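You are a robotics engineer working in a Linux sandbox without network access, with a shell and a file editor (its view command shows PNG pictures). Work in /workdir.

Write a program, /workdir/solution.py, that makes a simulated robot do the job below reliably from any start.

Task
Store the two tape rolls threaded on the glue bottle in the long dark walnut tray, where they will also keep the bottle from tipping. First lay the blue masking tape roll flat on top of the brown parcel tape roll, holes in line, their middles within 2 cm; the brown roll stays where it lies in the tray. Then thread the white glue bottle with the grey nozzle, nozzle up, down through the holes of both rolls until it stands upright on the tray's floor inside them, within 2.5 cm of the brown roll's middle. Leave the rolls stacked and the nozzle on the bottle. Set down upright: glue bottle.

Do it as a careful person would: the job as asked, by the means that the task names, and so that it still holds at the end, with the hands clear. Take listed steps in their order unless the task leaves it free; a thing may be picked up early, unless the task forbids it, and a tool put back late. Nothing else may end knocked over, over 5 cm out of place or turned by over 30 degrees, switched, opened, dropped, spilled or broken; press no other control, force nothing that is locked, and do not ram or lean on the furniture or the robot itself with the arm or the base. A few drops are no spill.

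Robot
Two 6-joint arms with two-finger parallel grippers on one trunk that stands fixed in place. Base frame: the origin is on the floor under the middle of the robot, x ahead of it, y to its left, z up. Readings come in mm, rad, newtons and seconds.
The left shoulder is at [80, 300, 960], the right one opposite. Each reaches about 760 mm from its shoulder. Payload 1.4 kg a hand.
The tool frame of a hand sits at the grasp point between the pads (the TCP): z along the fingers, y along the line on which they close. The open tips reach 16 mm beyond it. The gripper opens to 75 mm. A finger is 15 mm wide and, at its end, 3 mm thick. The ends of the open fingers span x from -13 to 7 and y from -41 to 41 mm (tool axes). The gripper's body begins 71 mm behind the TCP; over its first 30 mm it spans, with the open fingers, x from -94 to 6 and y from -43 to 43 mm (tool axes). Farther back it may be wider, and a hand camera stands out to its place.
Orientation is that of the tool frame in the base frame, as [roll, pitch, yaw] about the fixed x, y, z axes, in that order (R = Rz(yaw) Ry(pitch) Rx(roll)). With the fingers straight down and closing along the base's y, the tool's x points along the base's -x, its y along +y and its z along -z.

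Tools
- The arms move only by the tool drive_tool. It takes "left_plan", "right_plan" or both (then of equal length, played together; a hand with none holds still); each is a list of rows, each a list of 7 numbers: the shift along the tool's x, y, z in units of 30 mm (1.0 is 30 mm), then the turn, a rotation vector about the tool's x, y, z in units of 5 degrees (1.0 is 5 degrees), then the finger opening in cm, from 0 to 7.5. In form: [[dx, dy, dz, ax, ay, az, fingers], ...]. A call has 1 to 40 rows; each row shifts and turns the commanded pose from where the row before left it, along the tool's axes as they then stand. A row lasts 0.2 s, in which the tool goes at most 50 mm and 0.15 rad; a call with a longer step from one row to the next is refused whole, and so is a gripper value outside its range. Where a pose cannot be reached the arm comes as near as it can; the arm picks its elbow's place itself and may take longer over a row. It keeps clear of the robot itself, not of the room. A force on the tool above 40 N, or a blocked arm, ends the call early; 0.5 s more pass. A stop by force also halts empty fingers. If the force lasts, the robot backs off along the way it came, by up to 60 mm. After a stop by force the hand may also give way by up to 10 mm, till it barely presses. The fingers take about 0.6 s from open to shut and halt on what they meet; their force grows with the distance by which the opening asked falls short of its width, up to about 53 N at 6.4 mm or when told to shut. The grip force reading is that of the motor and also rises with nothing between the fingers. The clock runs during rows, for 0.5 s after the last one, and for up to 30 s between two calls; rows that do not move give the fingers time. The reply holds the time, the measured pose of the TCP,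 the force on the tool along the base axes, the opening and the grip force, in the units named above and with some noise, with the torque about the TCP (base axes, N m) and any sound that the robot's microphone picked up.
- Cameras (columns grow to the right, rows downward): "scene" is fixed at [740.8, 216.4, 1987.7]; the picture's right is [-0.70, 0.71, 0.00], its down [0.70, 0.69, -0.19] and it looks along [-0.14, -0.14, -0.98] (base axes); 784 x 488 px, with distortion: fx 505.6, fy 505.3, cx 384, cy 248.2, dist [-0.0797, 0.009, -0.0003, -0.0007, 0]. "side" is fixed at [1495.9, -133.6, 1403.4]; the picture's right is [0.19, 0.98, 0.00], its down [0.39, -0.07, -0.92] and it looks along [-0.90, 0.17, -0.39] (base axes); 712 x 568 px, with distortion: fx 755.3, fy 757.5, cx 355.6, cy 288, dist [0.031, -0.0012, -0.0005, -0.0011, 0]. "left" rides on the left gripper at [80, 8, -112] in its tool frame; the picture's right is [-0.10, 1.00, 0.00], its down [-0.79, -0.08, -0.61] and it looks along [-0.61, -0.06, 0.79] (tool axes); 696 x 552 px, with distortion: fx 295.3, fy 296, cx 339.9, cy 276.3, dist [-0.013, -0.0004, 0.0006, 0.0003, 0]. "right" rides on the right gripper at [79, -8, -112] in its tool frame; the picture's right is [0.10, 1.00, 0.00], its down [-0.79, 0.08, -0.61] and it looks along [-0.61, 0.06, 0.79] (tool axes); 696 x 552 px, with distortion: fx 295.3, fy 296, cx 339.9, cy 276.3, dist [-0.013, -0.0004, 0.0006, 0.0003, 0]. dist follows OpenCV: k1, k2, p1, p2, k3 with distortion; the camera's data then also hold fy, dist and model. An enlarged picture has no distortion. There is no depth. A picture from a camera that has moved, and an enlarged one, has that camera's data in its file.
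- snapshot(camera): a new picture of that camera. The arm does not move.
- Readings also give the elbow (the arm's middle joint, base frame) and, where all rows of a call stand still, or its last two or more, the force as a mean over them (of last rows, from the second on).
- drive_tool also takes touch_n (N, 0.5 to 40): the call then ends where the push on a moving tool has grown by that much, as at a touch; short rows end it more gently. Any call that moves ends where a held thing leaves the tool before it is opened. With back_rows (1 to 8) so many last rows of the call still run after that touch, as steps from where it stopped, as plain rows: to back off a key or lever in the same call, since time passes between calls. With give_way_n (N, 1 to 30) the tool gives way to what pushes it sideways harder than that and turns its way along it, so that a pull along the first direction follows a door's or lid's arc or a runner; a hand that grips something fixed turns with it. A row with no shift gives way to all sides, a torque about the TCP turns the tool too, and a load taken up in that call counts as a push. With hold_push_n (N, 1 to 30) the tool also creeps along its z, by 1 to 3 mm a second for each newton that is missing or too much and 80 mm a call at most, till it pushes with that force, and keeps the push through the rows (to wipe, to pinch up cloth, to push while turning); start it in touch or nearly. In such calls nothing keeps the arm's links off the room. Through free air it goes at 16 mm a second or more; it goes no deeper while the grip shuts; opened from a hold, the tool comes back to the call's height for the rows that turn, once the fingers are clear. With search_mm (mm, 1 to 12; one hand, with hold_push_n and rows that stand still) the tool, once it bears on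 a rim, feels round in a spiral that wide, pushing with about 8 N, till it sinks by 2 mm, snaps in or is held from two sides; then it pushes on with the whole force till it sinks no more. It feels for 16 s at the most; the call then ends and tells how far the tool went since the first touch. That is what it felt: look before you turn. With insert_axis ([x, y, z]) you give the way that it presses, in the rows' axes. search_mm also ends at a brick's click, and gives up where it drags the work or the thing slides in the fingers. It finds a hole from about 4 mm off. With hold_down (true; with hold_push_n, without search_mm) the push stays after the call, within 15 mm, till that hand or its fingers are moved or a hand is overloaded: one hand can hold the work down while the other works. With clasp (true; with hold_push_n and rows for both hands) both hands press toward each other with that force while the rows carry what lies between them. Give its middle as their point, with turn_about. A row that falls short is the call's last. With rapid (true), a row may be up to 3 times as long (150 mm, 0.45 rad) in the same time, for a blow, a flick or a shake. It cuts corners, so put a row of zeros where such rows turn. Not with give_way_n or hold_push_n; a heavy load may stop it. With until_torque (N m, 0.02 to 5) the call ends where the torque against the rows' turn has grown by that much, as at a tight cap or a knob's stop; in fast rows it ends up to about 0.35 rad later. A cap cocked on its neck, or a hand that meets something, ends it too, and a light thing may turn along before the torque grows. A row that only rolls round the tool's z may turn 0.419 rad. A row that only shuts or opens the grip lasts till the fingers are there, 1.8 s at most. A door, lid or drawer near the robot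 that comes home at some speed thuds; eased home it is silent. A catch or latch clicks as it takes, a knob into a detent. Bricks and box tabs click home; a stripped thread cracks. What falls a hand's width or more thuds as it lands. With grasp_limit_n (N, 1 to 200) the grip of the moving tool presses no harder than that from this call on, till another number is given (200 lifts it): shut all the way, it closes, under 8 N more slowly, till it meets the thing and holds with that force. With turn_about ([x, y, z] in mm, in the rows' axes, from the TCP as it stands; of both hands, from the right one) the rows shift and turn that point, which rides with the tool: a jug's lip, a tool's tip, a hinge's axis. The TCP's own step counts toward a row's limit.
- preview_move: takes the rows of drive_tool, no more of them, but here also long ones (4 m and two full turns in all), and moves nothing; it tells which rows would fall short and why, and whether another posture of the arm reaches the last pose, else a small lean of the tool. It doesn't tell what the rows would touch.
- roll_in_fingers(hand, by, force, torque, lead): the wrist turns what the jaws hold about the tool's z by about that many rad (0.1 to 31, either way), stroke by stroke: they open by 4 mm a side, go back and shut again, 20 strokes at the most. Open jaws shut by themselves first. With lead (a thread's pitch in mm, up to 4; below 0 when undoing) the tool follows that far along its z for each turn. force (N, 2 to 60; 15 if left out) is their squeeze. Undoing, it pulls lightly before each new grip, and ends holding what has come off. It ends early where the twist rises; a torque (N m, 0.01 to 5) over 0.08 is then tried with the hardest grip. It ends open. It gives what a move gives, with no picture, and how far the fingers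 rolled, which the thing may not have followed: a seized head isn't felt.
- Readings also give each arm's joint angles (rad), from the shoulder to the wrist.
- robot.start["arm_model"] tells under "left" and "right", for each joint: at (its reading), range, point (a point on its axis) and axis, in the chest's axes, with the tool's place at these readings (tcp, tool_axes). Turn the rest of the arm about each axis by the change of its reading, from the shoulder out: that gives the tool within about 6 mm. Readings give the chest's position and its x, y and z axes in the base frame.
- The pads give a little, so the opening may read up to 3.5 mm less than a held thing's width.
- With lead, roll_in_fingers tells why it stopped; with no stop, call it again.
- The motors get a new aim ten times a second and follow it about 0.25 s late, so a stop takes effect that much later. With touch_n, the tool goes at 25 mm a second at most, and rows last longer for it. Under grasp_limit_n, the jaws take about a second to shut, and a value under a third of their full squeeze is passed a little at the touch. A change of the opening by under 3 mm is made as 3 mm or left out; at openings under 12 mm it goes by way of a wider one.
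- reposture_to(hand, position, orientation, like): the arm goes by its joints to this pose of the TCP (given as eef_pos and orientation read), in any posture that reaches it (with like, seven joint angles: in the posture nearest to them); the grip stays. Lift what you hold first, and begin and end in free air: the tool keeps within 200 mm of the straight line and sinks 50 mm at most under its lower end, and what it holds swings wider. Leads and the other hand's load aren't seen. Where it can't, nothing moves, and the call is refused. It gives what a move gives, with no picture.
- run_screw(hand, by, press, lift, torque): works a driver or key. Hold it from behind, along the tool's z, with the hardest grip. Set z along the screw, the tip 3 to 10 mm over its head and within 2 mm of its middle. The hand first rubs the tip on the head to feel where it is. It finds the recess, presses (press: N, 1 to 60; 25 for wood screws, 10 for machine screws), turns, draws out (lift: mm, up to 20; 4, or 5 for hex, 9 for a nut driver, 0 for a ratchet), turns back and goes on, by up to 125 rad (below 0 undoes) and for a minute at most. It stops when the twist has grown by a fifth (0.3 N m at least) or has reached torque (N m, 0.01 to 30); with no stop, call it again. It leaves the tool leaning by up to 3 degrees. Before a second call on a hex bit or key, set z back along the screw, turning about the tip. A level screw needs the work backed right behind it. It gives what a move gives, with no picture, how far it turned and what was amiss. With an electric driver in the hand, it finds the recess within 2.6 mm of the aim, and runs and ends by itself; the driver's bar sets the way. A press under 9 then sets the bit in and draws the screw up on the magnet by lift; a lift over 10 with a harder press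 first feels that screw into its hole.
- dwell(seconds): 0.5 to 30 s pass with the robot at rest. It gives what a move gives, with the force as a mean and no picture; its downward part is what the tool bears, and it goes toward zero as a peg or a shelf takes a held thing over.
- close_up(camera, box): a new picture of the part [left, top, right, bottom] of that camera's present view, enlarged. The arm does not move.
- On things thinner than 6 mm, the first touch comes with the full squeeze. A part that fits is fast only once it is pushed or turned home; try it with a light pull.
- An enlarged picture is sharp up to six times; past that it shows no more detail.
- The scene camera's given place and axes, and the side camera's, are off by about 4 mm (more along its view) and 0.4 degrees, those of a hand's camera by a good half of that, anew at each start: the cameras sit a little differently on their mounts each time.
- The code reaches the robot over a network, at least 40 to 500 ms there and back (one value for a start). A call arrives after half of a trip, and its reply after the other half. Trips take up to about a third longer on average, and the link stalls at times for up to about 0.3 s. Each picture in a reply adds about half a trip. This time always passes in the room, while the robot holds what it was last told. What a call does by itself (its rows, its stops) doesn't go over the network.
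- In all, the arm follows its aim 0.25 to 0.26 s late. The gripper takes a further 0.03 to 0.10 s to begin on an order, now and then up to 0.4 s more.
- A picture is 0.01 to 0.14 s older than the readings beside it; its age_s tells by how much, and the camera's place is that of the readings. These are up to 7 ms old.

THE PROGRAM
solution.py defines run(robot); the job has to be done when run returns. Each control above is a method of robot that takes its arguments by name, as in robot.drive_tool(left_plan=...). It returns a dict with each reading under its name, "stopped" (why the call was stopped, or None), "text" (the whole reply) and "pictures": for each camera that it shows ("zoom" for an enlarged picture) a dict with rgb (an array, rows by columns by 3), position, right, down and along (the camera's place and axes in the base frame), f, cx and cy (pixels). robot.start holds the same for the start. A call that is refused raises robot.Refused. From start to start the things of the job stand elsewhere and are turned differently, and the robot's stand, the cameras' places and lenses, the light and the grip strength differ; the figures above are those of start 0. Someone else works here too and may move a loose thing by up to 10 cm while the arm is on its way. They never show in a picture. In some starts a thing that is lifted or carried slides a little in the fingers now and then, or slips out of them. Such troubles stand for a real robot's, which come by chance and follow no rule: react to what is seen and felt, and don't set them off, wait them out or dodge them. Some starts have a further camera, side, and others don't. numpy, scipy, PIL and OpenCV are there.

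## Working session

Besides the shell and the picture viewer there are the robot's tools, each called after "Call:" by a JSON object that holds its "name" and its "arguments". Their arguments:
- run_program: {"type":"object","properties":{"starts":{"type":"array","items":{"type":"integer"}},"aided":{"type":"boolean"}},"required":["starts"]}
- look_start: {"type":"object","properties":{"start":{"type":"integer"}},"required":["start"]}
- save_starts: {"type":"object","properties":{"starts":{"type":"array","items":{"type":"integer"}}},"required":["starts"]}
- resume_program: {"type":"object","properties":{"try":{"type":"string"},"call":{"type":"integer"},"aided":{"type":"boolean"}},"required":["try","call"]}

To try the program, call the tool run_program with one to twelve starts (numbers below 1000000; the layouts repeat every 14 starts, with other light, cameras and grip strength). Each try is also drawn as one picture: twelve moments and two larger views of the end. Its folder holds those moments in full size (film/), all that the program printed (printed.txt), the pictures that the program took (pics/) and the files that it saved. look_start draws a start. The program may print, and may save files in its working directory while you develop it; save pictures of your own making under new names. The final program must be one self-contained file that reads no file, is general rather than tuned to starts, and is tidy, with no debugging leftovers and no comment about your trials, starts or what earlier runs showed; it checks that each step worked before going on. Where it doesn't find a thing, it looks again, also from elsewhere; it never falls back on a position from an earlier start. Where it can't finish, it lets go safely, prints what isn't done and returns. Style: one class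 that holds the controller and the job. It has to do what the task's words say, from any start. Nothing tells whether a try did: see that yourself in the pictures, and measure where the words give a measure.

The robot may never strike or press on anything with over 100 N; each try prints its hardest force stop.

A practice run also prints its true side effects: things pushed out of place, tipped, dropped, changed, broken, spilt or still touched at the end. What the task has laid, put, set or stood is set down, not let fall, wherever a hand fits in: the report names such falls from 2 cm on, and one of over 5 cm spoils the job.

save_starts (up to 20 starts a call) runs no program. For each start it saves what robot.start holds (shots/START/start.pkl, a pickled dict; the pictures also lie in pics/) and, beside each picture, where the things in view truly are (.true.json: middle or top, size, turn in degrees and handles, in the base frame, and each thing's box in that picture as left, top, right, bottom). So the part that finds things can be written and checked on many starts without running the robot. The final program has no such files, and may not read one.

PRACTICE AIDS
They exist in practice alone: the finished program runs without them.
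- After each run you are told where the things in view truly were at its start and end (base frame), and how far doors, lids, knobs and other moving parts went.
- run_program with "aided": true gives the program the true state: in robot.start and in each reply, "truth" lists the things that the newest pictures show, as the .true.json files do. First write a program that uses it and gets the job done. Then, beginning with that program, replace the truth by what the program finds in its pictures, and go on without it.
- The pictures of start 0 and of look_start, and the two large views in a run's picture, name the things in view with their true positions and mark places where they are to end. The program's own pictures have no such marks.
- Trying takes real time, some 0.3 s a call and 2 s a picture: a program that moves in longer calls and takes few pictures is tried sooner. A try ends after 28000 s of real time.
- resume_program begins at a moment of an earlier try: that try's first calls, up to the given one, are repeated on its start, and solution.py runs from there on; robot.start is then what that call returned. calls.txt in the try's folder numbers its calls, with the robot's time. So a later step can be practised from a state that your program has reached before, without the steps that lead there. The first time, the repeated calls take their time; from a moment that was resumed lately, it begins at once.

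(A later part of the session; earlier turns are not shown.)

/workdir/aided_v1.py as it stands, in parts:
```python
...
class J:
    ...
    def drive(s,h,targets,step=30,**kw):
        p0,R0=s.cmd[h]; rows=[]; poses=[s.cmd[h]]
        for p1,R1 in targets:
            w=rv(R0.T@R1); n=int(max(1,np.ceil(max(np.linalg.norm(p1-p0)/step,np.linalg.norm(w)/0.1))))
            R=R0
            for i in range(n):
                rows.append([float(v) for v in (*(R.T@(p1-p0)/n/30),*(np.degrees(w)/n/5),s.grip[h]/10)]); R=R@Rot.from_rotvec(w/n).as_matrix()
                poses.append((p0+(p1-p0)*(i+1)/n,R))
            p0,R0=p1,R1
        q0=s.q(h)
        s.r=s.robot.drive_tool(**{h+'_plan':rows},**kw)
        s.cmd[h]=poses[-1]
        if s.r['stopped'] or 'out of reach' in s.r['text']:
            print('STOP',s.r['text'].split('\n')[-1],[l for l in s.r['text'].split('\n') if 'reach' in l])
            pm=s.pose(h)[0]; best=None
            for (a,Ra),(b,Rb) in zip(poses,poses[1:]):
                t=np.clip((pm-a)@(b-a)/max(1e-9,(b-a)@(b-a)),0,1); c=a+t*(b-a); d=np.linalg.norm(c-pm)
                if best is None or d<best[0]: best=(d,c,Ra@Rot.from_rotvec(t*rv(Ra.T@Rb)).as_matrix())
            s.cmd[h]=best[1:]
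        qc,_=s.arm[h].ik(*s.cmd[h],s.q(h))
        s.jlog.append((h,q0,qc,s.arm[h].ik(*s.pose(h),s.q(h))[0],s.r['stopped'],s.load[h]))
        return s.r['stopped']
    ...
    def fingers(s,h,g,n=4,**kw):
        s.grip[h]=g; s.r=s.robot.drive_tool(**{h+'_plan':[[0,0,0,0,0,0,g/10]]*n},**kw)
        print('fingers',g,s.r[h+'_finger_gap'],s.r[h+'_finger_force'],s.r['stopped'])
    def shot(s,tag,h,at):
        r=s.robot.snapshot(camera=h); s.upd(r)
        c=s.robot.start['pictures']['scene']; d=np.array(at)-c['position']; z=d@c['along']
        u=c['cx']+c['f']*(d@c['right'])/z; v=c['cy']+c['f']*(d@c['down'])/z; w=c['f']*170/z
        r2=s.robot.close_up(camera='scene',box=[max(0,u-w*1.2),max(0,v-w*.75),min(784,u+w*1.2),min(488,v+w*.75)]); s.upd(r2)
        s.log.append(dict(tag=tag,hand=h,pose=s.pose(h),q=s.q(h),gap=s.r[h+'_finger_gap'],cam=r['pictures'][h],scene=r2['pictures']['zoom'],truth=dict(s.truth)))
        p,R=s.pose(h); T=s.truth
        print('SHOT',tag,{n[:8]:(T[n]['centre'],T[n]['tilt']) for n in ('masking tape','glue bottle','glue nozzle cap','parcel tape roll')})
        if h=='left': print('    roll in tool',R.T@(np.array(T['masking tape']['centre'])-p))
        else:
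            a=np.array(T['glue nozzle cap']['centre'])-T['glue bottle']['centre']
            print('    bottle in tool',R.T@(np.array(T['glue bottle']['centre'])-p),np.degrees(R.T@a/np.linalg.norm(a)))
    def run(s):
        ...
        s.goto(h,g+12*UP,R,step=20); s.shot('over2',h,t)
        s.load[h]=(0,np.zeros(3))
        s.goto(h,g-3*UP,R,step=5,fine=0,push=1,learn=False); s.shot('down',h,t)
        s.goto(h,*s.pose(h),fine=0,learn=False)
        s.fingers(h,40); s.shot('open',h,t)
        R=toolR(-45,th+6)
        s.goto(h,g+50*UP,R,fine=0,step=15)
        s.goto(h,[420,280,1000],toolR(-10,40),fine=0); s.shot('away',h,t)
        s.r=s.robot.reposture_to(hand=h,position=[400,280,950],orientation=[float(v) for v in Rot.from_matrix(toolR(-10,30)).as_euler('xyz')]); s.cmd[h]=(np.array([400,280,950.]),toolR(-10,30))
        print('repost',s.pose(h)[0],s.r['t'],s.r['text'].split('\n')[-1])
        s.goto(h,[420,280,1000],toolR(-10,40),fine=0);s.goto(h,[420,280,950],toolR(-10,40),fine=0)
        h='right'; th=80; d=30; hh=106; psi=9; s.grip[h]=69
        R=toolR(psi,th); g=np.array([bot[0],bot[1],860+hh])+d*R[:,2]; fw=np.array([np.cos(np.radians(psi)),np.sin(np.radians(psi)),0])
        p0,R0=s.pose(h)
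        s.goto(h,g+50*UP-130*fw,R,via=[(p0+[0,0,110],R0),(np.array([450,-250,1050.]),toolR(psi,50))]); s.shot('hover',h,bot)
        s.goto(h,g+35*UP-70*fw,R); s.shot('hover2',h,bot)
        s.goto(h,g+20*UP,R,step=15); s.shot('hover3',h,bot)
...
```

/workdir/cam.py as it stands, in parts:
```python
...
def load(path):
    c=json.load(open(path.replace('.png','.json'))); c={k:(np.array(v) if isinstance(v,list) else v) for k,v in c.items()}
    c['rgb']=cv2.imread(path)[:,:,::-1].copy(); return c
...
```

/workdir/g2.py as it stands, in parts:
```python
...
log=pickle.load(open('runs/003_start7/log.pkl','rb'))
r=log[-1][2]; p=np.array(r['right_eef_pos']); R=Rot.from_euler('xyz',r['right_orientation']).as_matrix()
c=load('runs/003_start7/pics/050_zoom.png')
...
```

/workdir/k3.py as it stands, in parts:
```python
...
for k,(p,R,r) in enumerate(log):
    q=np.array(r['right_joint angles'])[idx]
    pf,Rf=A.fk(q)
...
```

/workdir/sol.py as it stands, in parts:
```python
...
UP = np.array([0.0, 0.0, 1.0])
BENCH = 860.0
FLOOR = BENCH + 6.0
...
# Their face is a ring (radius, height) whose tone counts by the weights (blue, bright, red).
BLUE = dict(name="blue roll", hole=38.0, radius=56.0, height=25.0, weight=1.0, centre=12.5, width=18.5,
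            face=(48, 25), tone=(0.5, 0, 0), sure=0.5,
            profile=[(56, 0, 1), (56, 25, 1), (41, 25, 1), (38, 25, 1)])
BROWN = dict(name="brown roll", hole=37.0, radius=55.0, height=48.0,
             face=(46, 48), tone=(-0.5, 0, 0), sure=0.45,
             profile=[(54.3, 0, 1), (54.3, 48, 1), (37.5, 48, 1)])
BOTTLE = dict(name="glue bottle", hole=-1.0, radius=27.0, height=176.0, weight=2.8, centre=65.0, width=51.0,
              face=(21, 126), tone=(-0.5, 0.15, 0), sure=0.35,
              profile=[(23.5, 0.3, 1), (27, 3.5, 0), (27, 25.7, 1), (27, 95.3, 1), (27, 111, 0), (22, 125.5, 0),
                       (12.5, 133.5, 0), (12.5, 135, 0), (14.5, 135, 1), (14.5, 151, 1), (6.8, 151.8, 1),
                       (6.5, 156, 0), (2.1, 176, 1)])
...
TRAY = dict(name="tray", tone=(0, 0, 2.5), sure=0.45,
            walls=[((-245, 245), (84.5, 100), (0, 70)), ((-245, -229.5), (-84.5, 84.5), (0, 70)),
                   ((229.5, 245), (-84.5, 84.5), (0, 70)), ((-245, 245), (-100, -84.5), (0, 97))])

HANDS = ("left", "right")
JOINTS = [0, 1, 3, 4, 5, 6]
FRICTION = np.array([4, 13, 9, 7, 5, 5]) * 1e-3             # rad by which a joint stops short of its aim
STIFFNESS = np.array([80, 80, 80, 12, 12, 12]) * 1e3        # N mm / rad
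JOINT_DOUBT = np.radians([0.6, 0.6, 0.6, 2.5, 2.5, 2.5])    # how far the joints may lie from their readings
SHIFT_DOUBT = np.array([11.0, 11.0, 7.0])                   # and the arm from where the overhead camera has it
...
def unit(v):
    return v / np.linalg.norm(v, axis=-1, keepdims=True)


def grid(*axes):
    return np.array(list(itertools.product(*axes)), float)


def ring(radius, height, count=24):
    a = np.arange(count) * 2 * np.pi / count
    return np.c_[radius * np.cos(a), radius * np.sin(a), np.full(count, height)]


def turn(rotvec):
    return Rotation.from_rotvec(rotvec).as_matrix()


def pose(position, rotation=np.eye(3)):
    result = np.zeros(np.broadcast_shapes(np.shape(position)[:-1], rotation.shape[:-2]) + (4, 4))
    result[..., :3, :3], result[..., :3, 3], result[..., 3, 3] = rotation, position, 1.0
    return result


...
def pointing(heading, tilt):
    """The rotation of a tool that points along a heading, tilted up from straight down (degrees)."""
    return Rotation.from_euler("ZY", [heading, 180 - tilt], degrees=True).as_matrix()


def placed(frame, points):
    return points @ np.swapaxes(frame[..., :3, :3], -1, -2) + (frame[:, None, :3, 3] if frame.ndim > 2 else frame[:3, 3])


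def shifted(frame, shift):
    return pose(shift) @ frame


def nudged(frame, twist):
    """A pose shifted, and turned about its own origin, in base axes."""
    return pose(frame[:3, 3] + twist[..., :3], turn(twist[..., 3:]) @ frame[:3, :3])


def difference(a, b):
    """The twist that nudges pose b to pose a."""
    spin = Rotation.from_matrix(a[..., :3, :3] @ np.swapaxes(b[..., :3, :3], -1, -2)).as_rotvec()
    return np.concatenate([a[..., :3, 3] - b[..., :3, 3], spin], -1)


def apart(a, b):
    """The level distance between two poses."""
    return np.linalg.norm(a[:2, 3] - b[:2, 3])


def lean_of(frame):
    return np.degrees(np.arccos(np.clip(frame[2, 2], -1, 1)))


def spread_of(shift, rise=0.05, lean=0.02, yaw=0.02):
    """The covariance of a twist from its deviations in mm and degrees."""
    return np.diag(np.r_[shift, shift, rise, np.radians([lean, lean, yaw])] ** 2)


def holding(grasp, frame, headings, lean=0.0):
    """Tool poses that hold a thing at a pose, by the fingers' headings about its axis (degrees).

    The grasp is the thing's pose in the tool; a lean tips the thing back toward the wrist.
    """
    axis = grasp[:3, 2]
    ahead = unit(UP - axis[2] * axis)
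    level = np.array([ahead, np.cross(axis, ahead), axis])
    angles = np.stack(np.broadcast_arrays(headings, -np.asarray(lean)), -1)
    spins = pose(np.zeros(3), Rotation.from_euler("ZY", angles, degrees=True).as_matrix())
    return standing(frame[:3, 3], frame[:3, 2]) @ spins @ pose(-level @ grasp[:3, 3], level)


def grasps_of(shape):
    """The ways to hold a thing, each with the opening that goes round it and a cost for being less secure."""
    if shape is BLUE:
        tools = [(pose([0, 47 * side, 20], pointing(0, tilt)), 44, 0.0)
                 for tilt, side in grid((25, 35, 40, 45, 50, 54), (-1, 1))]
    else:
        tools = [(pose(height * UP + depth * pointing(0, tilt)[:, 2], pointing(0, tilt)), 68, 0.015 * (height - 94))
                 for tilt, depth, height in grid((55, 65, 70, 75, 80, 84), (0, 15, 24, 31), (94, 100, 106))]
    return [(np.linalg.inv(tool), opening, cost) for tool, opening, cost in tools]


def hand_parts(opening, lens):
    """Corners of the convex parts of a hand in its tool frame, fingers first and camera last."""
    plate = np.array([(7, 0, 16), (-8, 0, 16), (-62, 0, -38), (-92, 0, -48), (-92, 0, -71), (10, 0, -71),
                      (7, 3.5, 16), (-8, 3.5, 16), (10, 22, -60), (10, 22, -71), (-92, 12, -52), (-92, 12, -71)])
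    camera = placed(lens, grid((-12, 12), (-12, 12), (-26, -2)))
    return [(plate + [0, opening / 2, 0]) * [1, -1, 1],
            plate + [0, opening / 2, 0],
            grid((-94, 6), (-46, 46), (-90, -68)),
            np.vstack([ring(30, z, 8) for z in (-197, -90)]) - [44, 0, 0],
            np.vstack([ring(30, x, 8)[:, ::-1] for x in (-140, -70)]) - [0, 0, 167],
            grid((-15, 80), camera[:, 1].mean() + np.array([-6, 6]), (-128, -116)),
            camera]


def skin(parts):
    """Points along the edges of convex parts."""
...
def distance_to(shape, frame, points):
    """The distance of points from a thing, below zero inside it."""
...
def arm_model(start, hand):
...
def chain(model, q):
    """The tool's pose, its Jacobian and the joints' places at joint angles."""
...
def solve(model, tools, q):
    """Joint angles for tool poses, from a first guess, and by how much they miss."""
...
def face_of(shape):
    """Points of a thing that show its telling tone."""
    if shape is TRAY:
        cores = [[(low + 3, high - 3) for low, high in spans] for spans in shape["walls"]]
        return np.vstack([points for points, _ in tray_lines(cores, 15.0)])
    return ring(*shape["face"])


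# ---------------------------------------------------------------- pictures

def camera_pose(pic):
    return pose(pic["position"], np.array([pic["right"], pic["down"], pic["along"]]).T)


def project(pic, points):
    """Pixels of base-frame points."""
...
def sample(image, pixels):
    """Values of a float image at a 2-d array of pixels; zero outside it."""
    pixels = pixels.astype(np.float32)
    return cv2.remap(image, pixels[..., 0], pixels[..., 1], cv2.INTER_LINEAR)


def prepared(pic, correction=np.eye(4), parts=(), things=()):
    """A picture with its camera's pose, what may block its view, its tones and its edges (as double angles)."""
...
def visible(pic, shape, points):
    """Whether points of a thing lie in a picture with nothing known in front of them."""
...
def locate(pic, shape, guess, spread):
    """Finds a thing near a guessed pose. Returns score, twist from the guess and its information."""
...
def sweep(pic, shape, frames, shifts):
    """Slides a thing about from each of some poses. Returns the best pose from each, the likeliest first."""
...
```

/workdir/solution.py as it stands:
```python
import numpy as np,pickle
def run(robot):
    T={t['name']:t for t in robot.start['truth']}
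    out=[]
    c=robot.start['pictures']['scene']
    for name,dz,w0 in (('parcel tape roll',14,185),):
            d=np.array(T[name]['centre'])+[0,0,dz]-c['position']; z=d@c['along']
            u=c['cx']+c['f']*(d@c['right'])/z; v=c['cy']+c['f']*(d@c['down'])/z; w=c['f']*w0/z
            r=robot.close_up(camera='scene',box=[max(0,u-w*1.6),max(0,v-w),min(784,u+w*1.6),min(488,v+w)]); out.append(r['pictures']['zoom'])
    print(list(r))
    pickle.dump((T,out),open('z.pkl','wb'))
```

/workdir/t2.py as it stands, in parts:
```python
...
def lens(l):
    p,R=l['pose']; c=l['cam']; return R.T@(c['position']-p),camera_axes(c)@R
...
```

View /workdir/view/a.png

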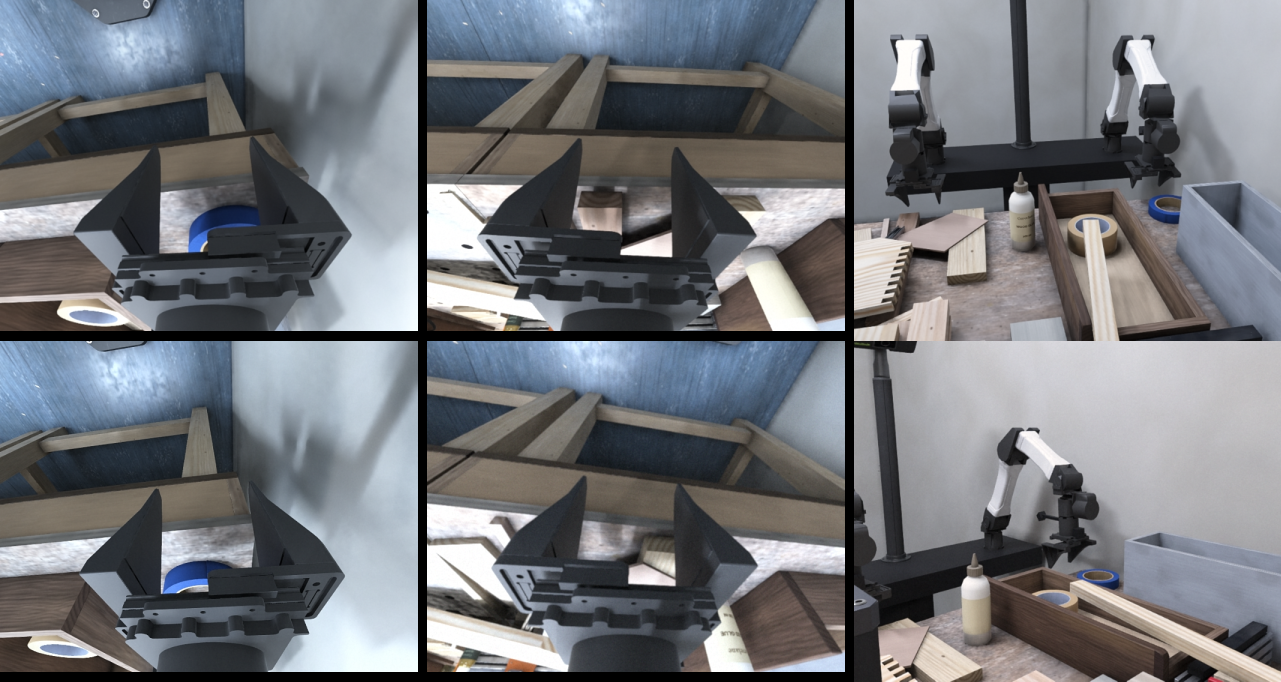

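```bash
cd /workdir && cp sol.py head.py && cat > body.py <<'E'

# ---------------------------------------------------------------- the job

class TapeStorer:
    """Controller and job. A step that goes wrong raises RuntimeError; the hand backs out and the job looks again."""

    def __init__(self, robot):
        self.robot, self.reply = robot, dict(robot.start)
        self.model = {hand: arm_model(robot.start, hand) for hand in HANDS}
        self.lens = {hand: np.linalg.inv(self.reading(hand)) @ camera_pose(robot.start["pictures"][hand])
                     for hand in HANDS}
        self.aim = {hand: self.joints(hand) for hand in HANDS}              # commanded joint angles
        self.adrift = set()                                                 # hands whose last call was cut short
        self.opening = {hand: self.gap(hand) for hand in HANDS}
        self.trim = {hand: np.zeros(6) for hand in HANDS}
        # A hand's error is six joint offsets and a shift; its doubt also covers the twist of the thing it is after.
        self.error = {hand: np.zeros(9) for hand in HANDS}
        self.doubt = {hand: np.diag(np.r_[JOINT_DOUBT, SHIFT_DOUBT, np.zeros(6)] ** 2) for hand in HANDS}
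        self.learnt_at = dict(self.aim)
        self.where, self.unsure = {}, {}                                    # by name: pose and its covariance
        self.tall_wall_votes = 0.0
        self.hand, self.shape, self.grasp = None, None, None                # at work, on what, and its pose in the tool
        self.trail = []                                                     # the way back out of a tight place

    # ---- readings

    def call(self, tool, **arguments):
        reply = getattr(self.robot, tool)(**arguments)
        self.reply.update(reply)
        return reply

    def reading(self, hand):
        return pose(self.reply[hand + "_eef_pos"], Rotation.from_euler("xyz", self.reply[hand + "_orientation"]).as_matrix())

    def joints(self, hand):
        return solve(self.model[hand], self.reading(hand), np.array(self.reply[hand + "_joint angles"])[JOINTS])[0]

    def gap(self, hand):
        return self.reply[hand + "_finger_gap"]

    def tools_at(self, hand, q):
        return shifted(chain(self.model[hand], q + self.error[hand][:6])[0], self.error[hand][6:])

    def tool(self, hand):
        """Where a hand truly is, as far as known."""
        return self.tools_at(hand, self.joints(hand))

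    def joints_for(self, hand, tools):
        """The readings at which a hand truly has these poses, and by how much they miss."""
        q, miss = solve(self.model[hand], shifted(tools, -self.error[hand][6:]), self.model[hand]["at"])
        return q - self.error[hand][:6], miss

    def place_of(self, shape):
        if shape is self.shape and self.grasp is not None:
            return self.tool(self.hand) @ self.grasp
        return self.where[shape["name"]]

    def things(self):
        return [(shape, self.place_of(shape)) for shape in (TRAY, BROWN, BLUE, BOTTLE) if shape["name"] in self.where]

    # ---- moving

    def drive(self, hand, aims, pace):
        """Moves the command through joint angles, in rows of at most pace mm."""
        model, path = self.model[hand], [self.aim[hand]]
        for aim in aims:
            tools = chain(model, np.linspace(path[-1], aim, 9))[0]
            steps = np.linalg.norm(difference(tools[1:], tools[:-1]).reshape(8, 2, 3), axis=2) / [pace, 0.1]
            path += list(np.linspace(path[-1], aim, int(8 * steps.max()) + 2)[1:])
        for first in range(0, len(path) - 1, 40):
            part = np.array(path[first:first + 41])
            tools = chain(model, part)[0]
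            steps = difference(np.linalg.inv(tools[:-1]) @ tools[1:], np.eye(4))
            rows = np.c_[steps[:, :3] / 30, np.degrees(steps[:, 3:]) / 5, np.full(len(steps), self.opening[hand] / 10)]
            reply = self.call("drive_tool", **{hand + "_plan": rows.tolist()})
            self.aim[hand] = part[-1]
            if reply["stopped"] or "out of reach" in reply["text"]:
                self.aim[hand] = self.joints(hand)
                self.adrift.add(hand)
                raise RuntimeError(f"the {hand} arm was stopped ({reply['stopped'] or 'out of reach'})")

    def aim_for(self, hand, goal, before, press):
        """The command that brings soft, sticky joints to a goal, with the load held up or pressed down."""
        jacobian = chain(self.model[hand], goal)[1]
        lift = -press * jacobian[2]
        if hand == self.hand and self.grasp is not None and not press:
            lever = self.tools_at(hand, goal)[:3, :3] @ placed(self.grasp, self.shape["centre"] * UP)
            lift = self.shape["weight"] * (jacobian[2] + np.cross(jacobian[3:].T, lever)[:, 2])
        aim = goal + lift / STIFFNESS + FRICTION * np.clip((goal - before) / 0.003, -1, 1) + self.trim[hand]
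        return np.clip(aim, *self.model[hand]["limits"].T)

    def move(self, hand, tools, pace=25.0, corrections=0, press=0.0):
        """Takes a hand through true poses, then corrects it at the last one. Returns how far it is from there."""
        goals, misses = self.joints_for(hand, np.array(tools))
        if misses.max() > 6:
            raise RuntimeError(f"the {hand} arm cannot reach there")
        for left in range(corrections, -1, -1):
            befores = [self.joints(hand), *goals[:-1]]
            self.drive(hand, [self.aim_for(hand, *pair, press) for pair in zip(goals, befores)], pace)
            goals = goals[-1:]
            off = difference(self.tool(hand), self.tools_at(hand, goals[0]))
            distance = np.linalg.norm(off[:3])
            if not left or distance < 1.6 and np.linalg.norm(off[3:]) < 0.012:
                break
            if distance > 18:
                raise RuntimeError(f"something is in the {hand} hand's way")
            self.trim[hand] += np.clip(0.35 * (goals[0] - self.joints(hand)), -0.008, 0.008)
        return off[:3]

    def fingers(self, hand, opening):
        self.opening[hand] = opening
        self.call("drive_tool", **{hand + "_plan": [[0, 0, 0, 0, 0, 0, opening / 10]] * 4})

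    def regain(self, hand):
        """After a call that was cut short, sets the command to a known pose again."""
        if hand in self.adrift:
            q = self.joints(hand)
            aim = self.aim_for(hand, q, q, 0.0)
            tool = chain(self.model[hand], aim)[0]
            self.call("reposture_to", hand=hand, position=tool[:3, 3].tolist(), like=self.reply[hand + "_joint angles"],
                      orientation=Rotation.from_matrix(tool[:3, :3]).as_euler("xyz").tolist())
            self.aim[hand] = aim
            self.adrift.discard(hand)

    # ---- choosing poses

    def crowding(self, hand, tools, opening, ignored=None, grasp=None):
        """A cost for each tool pose that is about 1 where the hand, or what it holds, touches something."""
        parts = hand_parts(opening, self.lens[hand])
        groups = [(skin(parts[:2]), 12, 12), (skin(parts[2:]), -8, 0)]       # points, leeway to the bench, to a roll
        if grasp is not None:
            heights = np.linspace(0, ignored["height"], 6)
            groups.append((placed(grasp, np.vstack([ring(ignored["radius"], z) for z in heights])), 0, 0))
        cost = 0.0
        for points, to_bench, to_roll in groups:
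            points = placed(tools, points)
            gaps = [points[..., 2].min(-1) - BENCH + to_bench]
            gaps += [distance_to(shape, frame, points).min(-1) + to_roll * (shape["name"].endswith("roll"))
                     for shape, frame in self.things() if shape is not ignored]
            cost += np.exp(-np.maximum(gaps, -20) / 7).sum(0)
        return cost

    def strain(self, hand, q):
        """A cost for each set of readings that is about 1 at full stretch or at a joint's limit."""
        model = self.model[hand]
        places = chain(model, q)[2]
        slack = model["reach"] - np.linalg.norm(places[:, 3] - places[:, 1], axis=1)
        margin = np.delete(np.minimum(q - model["limits"][:, 0], model["limits"][:, 1] - q), 2, axis=1).min(1)
        return np.exp(-slack / 6) + np.exp(-np.maximum(margin, -0.1) / 0.05)

    def cost(self, hand, tools, opening, ignored):
        model, cost = self.model[hand], np.full(len(tools), 99.0)
        wrists = placed(tools, np.array([[-44.0, 0, -200]]))[:, 0]
        near = np.flatnonzero((np.linalg.norm(wrists - model["points"][1], axis=1) < model["reach"] + 100)
                              & (wrists[:, 2] > BENCH + 60))
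        if len(near):
            q, miss = self.joints_for(hand, tools[near])
            near, q = near[miss < 1], q[miss < 1]
        if len(near):
            cost[near] = self.strain(hand, q) + self.crowding(hand, tools[near], opening, ignored)
        return cost

    def eased(self, hand, tool, backs, leans, ignored):
        """The pose itself or, where the arm has it easier so, one drawn back or tipped by some of these amounts."""
        options = grid(backs, leans)
        back = unit((self.model[hand]["points"][1] - tool[:3, 3]) * [1, 1, 0])
        tools = nudged(tool, np.c_[options[:, :1] * back, -np.radians(options[:, 1:]) * tool[:3, 1]])
        costs = self.cost(hand, tools, self.width(hand), ignored) + np.abs(options) @ [0.004, 0.015]
        return tools[costs.argmin()]

    def width(self, hand):
        return self.opening[hand] or self.gap(hand)

    def travel(self, hand, routes, corrections=0):
        """Takes the clearest of some routes, the earlier ones by preference."""
        grasp = self.grasp if hand == self.hand else None
        ignored = None if grasp is None else self.shape
        costs = []
        for index, route in enumerate(routes):
            goals, misses = self.joints_for(hand, np.array(route))
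            stations = [self.joints(hand), *goals]
            q = np.vstack([np.linspace(a, b, 13)[1:] for a, b in zip(stations, stations[1:])])
            crowding = self.crowding(hand, self.tools_at(hand, q), self.width(hand), ignored, grasp).reshape(-1, 12)
            costs.append(crowding[1:].max() + 0.3 * crowding[0].max() + 0.03 * index + 99 * (misses.max() > 3))
        if min(costs) > 2:
            raise RuntimeError(f"the {hand} hand has no clear way")
        self.move(hand, routes[np.argmin(costs)], corrections=corrections)

    def go(self, hand, goal, corrections=0):
        """Takes an empty hand to a pose, over what is in between."""
        start = self.tool(hand)
        middle = nudged(start, difference(goal, start) / 2)
        routes = [[self.eased(hand, shifted(tool, max(0, height - tool[2, 3]) * UP), (0, 40), (0, 15, 30), None)
                   for tool in (start, middle)] + [goal] for height in BENCH + np.array([120, 160, 210])]
        self.travel(hand, routes, corrections)

    def park(self, hand, outward=0.0):
        side = np.sign(self.model[hand]["points"][1, 1])
        shoulder = self.model[hand]["points"][1]
        self.go(hand, pose([shoulder[0] + 260 - outward / 2, shoulder[1] - side * outward, BENCH + 90],
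                           pointing(-side * outward / 5, 15)))

    # ---- looking

    def view(self, camera, around=None):
        """A new picture, enlarged about a point if one is given."""
        if around is None:
            pic = self.call("snapshot", camera=camera)["pictures"][camera]
        else:
            whole = self.robot.start["pictures"][camera]
            size = np.array(whole["rgb"].shape[1::-1])
            half = size * min(0.5, 150 * whole["f"] / np.linalg.norm(around - whole["position"]) / size[1])
            middle = np.clip(project(dict(whole, pose=camera_pose(whole)), around), half, size - half)
            pic = self.call("close_up", camera=camera, box=[*(middle - half).tolist(), *(middle + half).tolist()])
            pic = pic["pictures"]["zoom"]
        parts, cube = [], grid(*[(-30, 30)] * 3)
        for hand in HANDS:
            own = hand_parts(self.gap(hand), self.lens[hand])
            parts += [placed(self.tool(hand), corners) for corners in (own[:5] if hand == camera else own)]
            places = chain(self.model[hand], self.joints(hand))[2]
            parts.append(np.vstack([cube + places[2], cube + places[3]]))
        correction = self.tool(camera) @ np.linalg.inv(self.reading(camera)) if camera in HANDS else np.eye(4)
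        return prepared(pic, correction, parts, self.things())

    def learn(self, hand, pic, shape, sign, noise=None):
        """Updates a hand's error from where a thing shows: sign is 1 if the thing rides on the hand, -1 if the camera does.

        Without a noise of its own, the thing is the one that the hand is after, and its pose is updated too.
        """
        q, frame = self.joints(hand), self.place_of(shape)
        drift = (0.08 * JOINT_DOUBT) ** 2 + (0.7 * JOINT_DOUBT * (q - self.learnt_at[hand])) ** 2
        doubt = self.doubt[hand] + np.diag(np.r_[drift, np.full(3, 0.5), np.zeros(6)])
        effect = np.c_[chain(self.model[hand], q + self.error[hand][:6])[1], np.eye(6, 3)]
        effect[:3] += np.cross(effect[3:].T, frame[:3, 3] - self.tool(hand)[:3, 3]).T
        effect = np.c_[sign * effect, np.eye(6) * (noise is None)]
        spread = effect @ doubt @ effect.T + (0 if noise is None else noise)
        score, twist, information = locate(pic, shape, frame, spread)
        if score < shape["sure"]:
            return False
        gain = doubt @ effect.T @ np.linalg.inv(spread)
        self.error[hand] = self.error[hand] + (gain @ twist)[:9]
        self.doubt[hand] = doubt - gain @ (spread - np.linalg.inv(np.linalg.inv(spread) + information)) @ gain.T
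        self.learnt_at[hand] = q
        if noise is None:
            self.where[shape["name"]] = nudged(frame, (gain @ twist)[9:])
        return True

    def confirm(self, shape, frame, spread, camera="scene", pic=None):
        """Looks closely for a thing near a pose, and notes where it is if it is there."""
        pic = pic or self.view(camera, placed(frame, shape["height"] / 2 * UP))
        score, twist, _ = locate(pic, shape, frame, spread)
        frame = nudged(frame, twist)
        face = placed(frame, face_of(shape))
        face = face[visible(pic, shape, face)]
        blue = len(face) > 2 and sample(pic["tones"], project(pic, face)[None])[0, :, 0].mean() > 0.4
        if score < shape["sure"] or len(face) > 2 and blue != (shape is BLUE):
            return False
        self.where[shape["name"]] = frame
        self.unsure[shape["name"]] = spread_of(1.2 if camera == "scene" else 15, 0.5, 0.2)
        return True

    def still_there(self, shape):
        return self.confirm(shape, self.place_of(shape), spread_of(2.5))

    def viewpoints(self):
        """Cameras to search with, one after the other, with the hands moved out of the way or into place."""
        yield "scene"
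        free = [hand for hand in HANDS if hand != self.hand or self.grasp is None]
        for outward in (0.0, 130.0):
            for hand in free:
                self.park(hand, outward)
            yield "scene"
        if "side" in self.robot.start["pictures"]:
            yield "side"
        for hand in free:
            shoulder = self.model[hand]["points"][1]
            self.go(hand, pose([shoulder[0] + 370, shoulder[1] * 0.85, BENCH + 200], pointing(0, 40)))
            yield hand
            self.park(hand)

    def find(self, shape):
        """Searches the whole bench for a thing."""
        self.where.pop(shape["name"], None)
        steps = np.arange(-50, 50, 2.5)
        levels = [FLOOR] if shape is BROWN else [BENCH]
        for camera in self.viewpoints():
            pic = self.view(camera)
            found = sweep(pic, shape, pose(grid(range(450, 901, 100), range(-550, 551, 100), levels)), grid(steps, steps, [0]))
            tried = [frame for other, frame in self.things() if other is not TRAY and shape is BOTTLE]
            for _, frame in found[:12]:
                if len(tried) < 6 and all(apart(frame, other) > 45 for other in tried):
                    tried.append(frame)
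                    if self.confirm(shape, frame, spread_of(3 if camera == "scene" else 12)):
                        return
                    if camera != "scene" and self.confirm(shape, frame, spread_of(3), camera, pic if camera in HANDS else None):
                        return
        raise LookupError(f"the {shape['name']} was not found")

    def find_tray(self):
        """Finds the tray round the brown roll."""
        pic, foot = self.view("scene"), self.place_of(BROWN)[:3, 3] - (FLOOR - BENCH) * UP
        frame = sweep(pic, TRAY, pose(foot, turn(np.outer(np.radians(np.arange(0, 360, 3)), UP))),
                      grid(range(-174, 175, 6), range(-30, 31, 6), [0]))[0][1]
        steps, fits = np.arange(-10, 10.1, 1), []
        close = self.view("scene", foot)
        for flip in (0, 180):
            yaws = np.radians(flip + np.arange(-2, 2.1, 0.5))
            fits.append(sweep(pic, TRAY, nudged(frame, np.outer(yaws, np.eye(6)[5])), grid(steps, steps, [0]))[0])
        score, twist, _ = locate(close, TRAY, fits[0][1], spread_of(1.5, yaw=0.3))
        if score < TRAY["sure"]:
            raise LookupError("the tray was not found")
        self.where["tray"], self.tall_wall_votes = nudged(fits[0][1], twist), fits[0][0] - fits[1][0]
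        self.vote_on_tall_wall(close)

    def vote_on_tall_wall(self, pic):
        """From above, the tray looks much the same either way round: every view of it has a say."""
        frames = [self.where["tray"], nudged(self.where["tray"], np.pi * np.eye(6)[5])]
        scores = [locate(pic, TRAY, frame, spread_of(2, 2, 0.3, 1))[0] for frame in frames]
        self.tall_wall_votes += scores[0] - scores[1]
        if self.tall_wall_votes < 0:
            self.where["tray"], self.tall_wall_votes = frames[1], -self.tall_wall_votes

    def check_grasp(self, rough=False):
        """Checks that the thing is still held, and sees in the hand's camera how it sits in the fingers."""
        if abs(self.gap(self.hand) - self.shape["width"]) > 9:
            raise RuntimeError(f"the {self.shape['name']} is not held as it should be")
        pic, frame = self.view(self.hand), self.place_of(self.shape)
        for spread in (spread_of(2.5, 3, 3), spread_of(7, 8, 9)):
            score, twist, _ = locate(pic, self.shape, frame, spread)
            if score > self.shape["sure"] + 0.05:
                self.grasp = np.linalg.inv(self.tool(self.hand)) @ nudged(frame, twist)
                return True
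        return False

    # ---- planning

    def goal_of(self, shape):
        """Where a thing belongs."""
        brown = self.place_of(BROWN)
        if shape is BLUE:
            return shifted(brown, BROWN["height"] * UP)
        return pose([*(brown[:2, 3] + self.place_of(BLUE)[:2, 3]) / 2, FLOOR])

    def descent(self, shape, target):
        """Heights above a target at which a thing stops on its way down, and how far it may lean there."""
        if shape is BLUE:
            return [(32, 8), (10, 2)]
        if apart(target, self.place_of(BROWN)) > 30:
            return [(50, 9), (14, 0)]
        rim = BROWN["height"] + BLUE["height"]
        return [(rim + 36, 9), (rim + 11, 6), (rim - 28, 3), (14, 0)]

    def place_costs(self, hand, shape, grasps, target, headings):
        rise, lean = self.descent(shape, target)[0]
        costs = [self.cost(hand, np.concatenate([holding(grasp, frame, headings, tip) for grasp in grasps]), opening, shape)
                 for frame, tip, opening in ((target, 0, shape["release"]), (shifted(target, rise * UP), lean, shape["width"]))]
        return (costs[0] + 0.5 * costs[1]).reshape(len(grasps), -1)

    def plan_pick(self, shape, hands):
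        """The hand, grasp and heading that best serve both for picking a thing up and for putting it in its place."""
        grasps, insecurity = grasps_of(shape)
        headings, plans = np.arange(-180, 180, 4.0), []
        for hand in hands:
            tools = np.concatenate([holding(grasp, self.place_of(shape), headings) for grasp in grasps])
            picks = self.cost(hand, tools, shape["opening"], shape).reshape(len(grasps), -1)
            if picks.min() < AWKWARD:
                places = self.place_costs(hand, shape, grasps, self.goal_of(shape), headings).min(1)
                totals = picks.min(1) + insecurity + np.where(places < AWKWARD, places, 3) + 99 * (picks.min(1) > AWKWARD)
                best = totals.argmin()
                plans.append((totals[best], hand, grasps[best], headings[picks[best].argmin()]))
        if not plans:
            raise RuntimeError(f"no hand can get at the {shape['name']}")
        return min(plans, key=lambda plan: plan[0])[1:]

    def place_heading(self, target):
        """The best heading for setting the held thing down at a target, or None if there is no good one."""
        headings = np.arange(-120, 120, 1.5)
        costs = self.place_costs(self.hand, self.shape, [self.grasp], target, headings)[0]
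        return headings[costs.argmin()] if costs.min() < 1.25 * AWKWARD else None

    def over(self, target, heading, rise, lean):
        """The tool pose that holds the thing above a target, leaning no more than the arm's reach calls for."""
        leans = np.linspace(0, lean, 4)
        tools = holding(self.grasp, shifted(target, rise * UP), heading, leans)
        return tools[(self.cost(self.hand, tools, self.shape["width"], self.shape) + 0.015 * leans).argmin()]

    # ---- steps

    def pick(self, shape):
        hand, grasp, heading = self.plan_pick(shape, HANDS)
        self.hand, self.shape, self.opening[hand] = hand, shape, shape["opening"]

        def approach(back, rise, leans):
            tool = holding(grasp, self.place_of(shape), heading, offset=[-back, 0, rise])
            return self.eased(hand, tool, [0], leans, shape)

        self.go(hand, approach(*shape["approach"][0]))
        before = self.place_of(shape)
        if not self.still_there(shape) or apart(before, self.place_of(shape)) > 5:
            raise RuntimeError(f"the {shape['name']} is no longer where it was")
        self.doubt[hand][9:], self.doubt[hand][:, 9:] = 0, 0
        self.doubt[hand][9:, 9:] = self.unsure[shape["name"]]
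        if not self.learn(hand, self.view(hand), shape, -1):
            raise RuntimeError(f"the {hand} hand's camera does not see the {shape['name']} where it should be")
        self.vote_on_tall_wall(self.view(hand))
        _, grasp, heading = self.plan_pick(shape, [hand])
        for index, stage in enumerate(shape["approach"]):
            tool = approach(*stage)
            off = self.move(hand, [tool], pace=12 if index > 1 else 25, corrections=2 * (index > 0))
            self.trail.append(tool)
            if not self.learn(hand, self.view(hand), shape, -1) and not self.still_there(shape):
                raise RuntimeError(f"the {shape['name']} is no longer where it was")
        tool = holding(grasp, self.place_of(shape), heading)
        off = self.move(hand, [tool], pace=8, corrections=1)
        if np.abs(off).max() > 7:
            raise RuntimeError(f"the {hand} hand did not get round the {shape['name']}")
        self.learn(hand, self.view(hand), shape, -1)
        if np.linalg.norm(difference(self.tool(hand), tool)[:3]) > 3:
            self.move(hand, [tool], pace=8)
        self.fingers(hand, 0)
        if abs(self.gap(hand) - shape["width"]) > 6:
            self.fingers(hand, shape["opening"])
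            raise RuntimeError(f"the fingers did not close on the {shape['name']}")
        self.grasp, self.trail = np.linalg.inv(self.tool(hand)) @ self.place_of(shape), []
        self.check_grasp()
        self.move(hand, [self.eased(hand, shifted(self.tool(hand), 35 * UP), (0, 5), (0, 3, 6), shape)], pace=12)

    def carry(self, target, heading):
        """Brings the held thing above a target."""
        hand, start, foot = self.hand, self.tool(self.hand), self.place_of(self.shape)[2, 3]
        rise, lean = self.descent(self.shape, target)[0]
        routes = []
        for extra in (0, 20, 40, 70):
            lifted = shifted(start, max(0, target[2, 3] + rise + extra - foot) * UP)
            routes.append([self.eased(hand, lifted, (0, 15, 35, 60), (0, 5, 10), self.shape),
                           self.over(target, heading, rise + extra, lean), self.over(target, heading, rise, lean)])
        self.travel(hand, routes, corrections=1)

    def line_up(self):
        """Above the rolls: looks at them and at the held thing once more."""
        hand, shape = self.hand, self.shape
        self.check_grasp()
        pic = self.view("scene", placed(self.place_of(shape), shape["height"] / 2 * UP))
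        seen = self.learn(hand, pic, shape, 1, spread_of(1, 4, 1.5))
        if shape is BLUE:
            there = self.learn(hand, self.view(hand), BROWN, -1, spread_of(1.5, 1, 0.5))
        else:
            there = self.confirm(BLUE, self.place_of(BLUE), spread_of(2), pic=pic)
        if not there:
            raise RuntimeError("the rolls are not seen where they were")
        return seen

    def set_down(self, target, heading):
        """Lowers the held thing from above a target until it stands, lets go and draws the hand clear."""
        hand, shape = self.hand, self.shape
        for index, stage in enumerate(self.descent(shape, target)):
            tool = self.over(target, heading, *stage)
            off = self.move(hand, [tool], pace=10, corrections=(1, 3, 1, 1)[index])
            self.trail.append(tool)
            if index == 1 and self.check_grasp():
                again = self.over(target, heading, *stage)
                if np.linalg.norm(difference(again, self.tool(hand))[:3]) > 2.5:
                    off = self.move(hand, [again], pace=10, corrections=2)
            if off[2] > 9:
                raise RuntimeError(f"the {shape['name']} caught on something on its way down")
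        self.move(hand, [holding(self.grasp, shifted(target, -5 * UP), heading)], pace=5, press=0.8)
        height = self.place_of(shape)[2, 3] - target[2, 3]
        if not -8 < height < 8:
            raise RuntimeError(f"the {shape['name']} came to rest {height:.0f} mm off its level")
        self.release()
        self.where[shape["name"]] = target

    def release(self):
        hand, shape = self.hand, self.shape
        self.where[shape["name"]], self.grasp = self.place_of(shape), None
        self.move(hand, [self.tool(hand)])
        self.fingers(hand, shape["release"])

    def withdraw(self):
        """Leads the working hand back the way it came in; an empty one goes on to its parking place."""
        hand, shape = self.hand, self.shape
        if hand is None:
            return
        if self.grasp is not None and self.gap(hand) < shape["width"] / 2:
            print(f"The {shape['name']} has slipped out of the fingers.")
            self.where[shape["name"]], self.grasp = self.place_of(shape), None
        trail, self.trail = self.trail[::-1], []
        if trail:
            self.move(hand, trail, pace=15)
        self.regain(hand)
        if self.grasp is None:
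            tool = self.tool(hand)
            if shape is BOTTLE:
                self.move(hand, [self.eased(hand, shifted(tool, 20 * UP - 90 * unit(tool[:3, 2] * [1, 1, 0])), [0], (0, -10), None)])
            self.park(hand)
            self.hand = self.shape = None

    def deliver(self):
        shape = self.shape
        self.check_grasp()
        below = BROWN if shape is BLUE else BLUE
        if not self.still_there(below):
            self.find(below)
        heading = self.place_heading(self.goal_of(shape))
        if heading is None:
            raise RuntimeError("relay needed")
        self.carry(self.goal_of(shape), heading)
        self.line_up()
        heading = self.place_heading(self.goal_of(shape))
        if heading is None:
            raise RuntimeError("relay needed")
        self.set_down(self.goal_of(shape), heading)

    def survey(self):
        """Brings the places of the things up to date."""
        if "tray" not in self.where:
            self.find(BROWN)
            self.find_tray()
        for shape in (BLUE, BOTTLE):
            if shape["name"] not in self.where or not self.confirm(shape, self.place_of(shape), spread_of(5)):
                self.find(shape)

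    def missing(self):
        """The thing that has to be put in its place next, or None when the job is done."""
        brown, blue, bottle = (self.place_of(shape) for shape in (BROWN, BLUE, BOTTLE))
        threaded = apart(bottle, brown) < 20 and bottle[2, 3] < FLOOR + 8 and lean_of(bottle) < 8
        stacked = (apart(blue, brown) < (18 if threaded else 8) and lean_of(blue) < 5
                   and abs(blue[2, 3] - FLOOR - BROWN["height"]) < 8)
        return BLUE if not stacked else BOTTLE if not threaded else None

    def run(self):
        for _ in range(8):
            try:
                if self.grasp is None:
                    self.survey()
                    if self.missing() is None:
                        print("Done: the rolls are stacked and the glue bottle stands inside them.")
                        return
                    self.pick(self.missing())
                self.deliver()
            except RuntimeError as trouble:
                print(f"Backing out: {trouble}.")
            self.withdraw()
        print("Not done.")


def run(robot):
    TapeStorer(robot).run()
E
python3 - <<'E'
s=open('head.py').read()
s=s.replace('''weight=1.0, centre=12.5, width=18.5,
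''','''weight=1.0, centre=12.5,
            opening=44.0, width=18.5, release=38.0, approach=[(22, 90, (0, 8)), (0, 36, (0, 4))],
''').replace('''weight=2.8, centre=65.0, width=51.0,
''','''weight=2.8, centre=65.0,
              opening=68.0, width=51.0, release=73.0,
              approach=[(130, 50, (0, -10, -20)), (70, 35, (0, -8)), (0, 20, (0, 3))],
''')
s=s.replace('''HANDS = (''','''AWKWARD = 1.0       # the cost from which a pose is too near to something, or too far for the arm
HANDS = (''')
s=s.replace("def holding(grasp, frame, headings, lean=0.0):","def holding(grasp, frame, headings, lean=0.0, offset=0.0):").replace("pose(-level @ grasp[:3, 3], level)","pose(offset - level @ grasp[:3, 3], level)")
a=s.index('def grasps_of'); b=s.index('def hand_parts')
s=s[:a]+'''def grasps_of(shape):
    """The ways to hold a thing, and a cost for each by how little of it the pads cover."""
    if shape is BLUE:
        options = grid((25, 35, 40, 44, 48, 52), (-47, 47))
        tools = [pose([0, wall, 20], pointing(0, tilt)) for tilt, wall in options]
        return np.linalg.inv(tools), np.zeros(len(tools))
    options = grid((55, 65, 72, 76, 80, 84), (0, 15, 24, 31), (94, 100, 106))
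    tools = [pose(height * UP + depth * pointing(0, tilt)[:, 2], pointing(0, tilt)) for tilt, depth, height in options]
    return np.linalg.inv(tools), 0.012 * (options[:, 2] - 94)


'''+s[b:]
open('head.py','w').write(s)
E
cat > mk.py <<'E'
import sys
s=open('/workdir/head.py').read().rstrip()+'\n\n'+open('/workdir/body.py').read()
open('/workdir/sol.py','w').write(s)
if len(sys.argv)>1:
    if sys.argv[1]=='dev': s+='\n\n'+open('/workdir/devtail.py').read()
    open('/workdir/solution.py','w').write(s)
E
cat > p1.py <<'E'
from sol import *
import pickle,json,time,sys
np.set_printoptions(precision=2,suppress=True,linewidth=200)
class R: pass
def setup(s):
    r=R(); r.start=pickle.load(open(f'shots/{s}/start.pkl','rb')); T={t['name']:t for t in json.load(open(f'shots/{s}/pics/000_scene.true.json'))['things']}
    j=TapeStorer(r)
    for n,k,z in (('blue roll','masking tape',BENCH),('brown roll','parcel tape roll',FLOOR),('glue bottle','glue bottle',BENCH),('tray','walnut tray',BENCH)): j.where[n]=pose([*T[k]['centre'][:2],z])
    return j
def describe(g):
    t=np.linalg.inv(g); return 'tilt %.0f tcp %s'%(np.degrees(np.arccos(-t[2,2])),t[:3,3].round(0))
if __name__=='__main__':
  for s in map(int,sys.argv[1:]):
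    j=setup(s)
    for shape in (BLUE,BOTTLE):
        t0=time.time(); hand,g,h=j.plan_pick(shape,HANDS); dt=time.time()-t0
        t=holding(g,j.place_of(shape),np.array([h])); q=j.joints_for(hand,t)[0]
        out='%s %s h %.0f strain %.2f crowd %.2f'%(hand,describe(g),h,j.strain(hand,q)[0],j.crowding(hand,t,shape['opening'],shape)[0])
        hs=np.arange(-120,120,1.5); c=j.place_costs(hand,shape,[g],j.goal_of(shape),hs)[0]; h=hs[c.argmin()]
        t=holding(g,j.goal_of(shape),np.array([h])); q=j.joints_for(hand,t)[0]
        print(s,out,'| place h %.0f cost %.2f strain %.2f crowd %.2f'%(h,c.min(),j.strain(hand,q)[0],j.crowding(hand,t,shape['release'],shape)[0]),'%.1fs'%dt)
        j.where[shape['name']]=j.goal_of(shape)
E
python3 mk.py; python3 p1.py 0 1 2 3 4 5 6 7 8 9 10 11 12 13
```

```text
0 left tilt 44 tcp [  0. -47.  20.] h -68 strain 0.00 crowd 0.14 | place h -44 cost 0.35 strain 0.14 crowd 0.19 0.4s
0 left tilt 72 tcp [  0.   0. 106.] h 0 strain 0.01 crowd 0.36 | place h -68 cost 0.11 strain 0.01 crowd 0.09 3.5s
1 left tilt 48 tcp [  0. -47.  20.] h -76 strain 0.00 crowd 0.21 | place h -45 cost 0.67 strain 0.19 crowd 0.44 0.3s
1 right tilt 72 tcp [  0.   0. 106.] h 68 strain 0.00 crowd 0.02 | place h 62 cost 0.25 strain 0.05 crowd 0.18 3.3s
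2 left tilt 48 tcp [  0. -47.  20.] h -72 strain 0.00 crowd 0.21 | place h -45 cost 0.65 strain 0.19 crowd 0.42 0.3s
2 right tilt 72 tcp [  0.   0. 106.] h 76 strain 0.00 crowd 0.05 | place h 62 cost 0.25 strain 0.05 crowd 0.19 3.6s
3 left tilt 48 tcp [  0. -47.  20.] h -76 strain 0.00 crowd 0.22 | place h -45 cost 0.70 strain 0.19 crowd 0.46 0.3s
3 right tilt 72 tcp [  0.   0. 106.] h 56 strain 0.00 crowd 0.02 | place h 62 cost 0.28 strain 0.05 crowd 0.22 1.8s
4 left tilt 44 tcp [  0. -47.  20.] h -72 strain 0.00 crowd 0.14 | place h -44 cost 0.35 strain 0.14 crowd 0.19 0.3s
4 left tilt 72 tcp [  0.   0. 106.] h 4 strain 0.02 crowd 0.18 | place h -68 cost 0.11 strain 0.01 crowd 0.09 3.4s
5 left tilt 48 tcp [  0. -47.  20.] h -80 strain 0.00 crowd 0.22 | place h -45 cost 0.69 strain 0.19 crowd 0.45 0.3s
5 right tilt 72 tcp [ -0.   0. 100.] h 60 strain 0.00 crowd 0.02 | place h 63 cost 0.36 strain 0.06 crowd 0.28 1.9s
6 left tilt 48 tcp [  0. -47.  20.] h -76 strain 0.00 crowd 0.21 | place h -45 cost 0.66 strain 0.19 crowd 0.42 0.3s
6 right tilt 72 tcp [  0.   0. 106.] h 48 strain 0.00 crowd 0.02 | place h 62 cost 0.28 strain 0.05 crowd 0.22 1.5s
7 left tilt 48 tcp [  0. -47.  20.] h -80 strain 0.00 crowd 0.21 | place h -45 cost 0.67 strain 0.19 crowd 0.43 0.3s
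7 right tilt 80 tcp [ -0.   0. 106.] h 4 strain 0.21 crowd 0.10 | place h 70 cost 0.33 strain 0.04 crowd 0.27 1.0s
8 left tilt 48 tcp [  0. -47.  20.] h -52 strain 0.00 crowd 0.21 | place h -45 cost 0.66 strain 0.19 crowd 0.43 0.3s
8 right tilt 72 tcp [  0.   0. 106.] h 76 strain 0.00 crowd 0.01 | place h 62 cost 0.26 strain 0.04 crowd 0.20 3.7s
9 left tilt 48 tcp [  0. -47.  20.] h -68 strain 0.00 crowd 0.22 | place h -45 cost 0.69 strain 0.20 crowd 0.45 0.3s
9 right tilt 72 tcp [  0.   0. 106.] h 76 strain 0.00 crowd 0.01 | place h 62 cost 0.29 strain 0.05 crowd 0.22 3.6s
10 left tilt 44 tcp [  0. -47.  20.] h -76 strain 0.00 crowd 0.14 | place h -44 cost 0.35 strain 0.14 crowd 0.19 0.3s
10 left tilt 76 tcp [  0.   0. 106.] h -8 strain 0.04 crowd 0.19 | place h -72 cost 0.12 strain 0.01 crowd 0.10 3.2s
11 left tilt 48 tcp [  0. -47.  20.] h -72 strain 0.00 crowd 0.22 | place h -45 cost 0.69 strain 0.19 crowd 0.46 0.3s
11 right tilt 72 tcp [  0.   0. 106.] h 52 strain 0.00 crowd 0.01 | place h 62 cost 0.28 strain 0.05 crowd 0.22 1.8s
12 left tilt 44 tcp [  0. -47.  20.] h -68 strain 0.00 crowd 0.13 | place h -44 cost 0.34 strain 0.15 crowd 0.18 0.3s
12 left tilt 65 tcp [ -0.   0. 106.] h -60 strain 0.04 crowd 0.29 | place h -60 cost 0.15 strain 0.01 crowd 0.12 3.6s
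13 left tilt 48 tcp [  0. -47.  20.] h -68 strain 0.00 crowd 0.21 | place h -45 cost 0.65 strain 0.20 crowd 0.41 0.3s
13 right tilt 76 tcp [  0.   0. 106.] h 72 strain 0.01 crowd 0.05 | place h 66 cost 0.28 strain 0.03 crowd 0.23 3.3s
```

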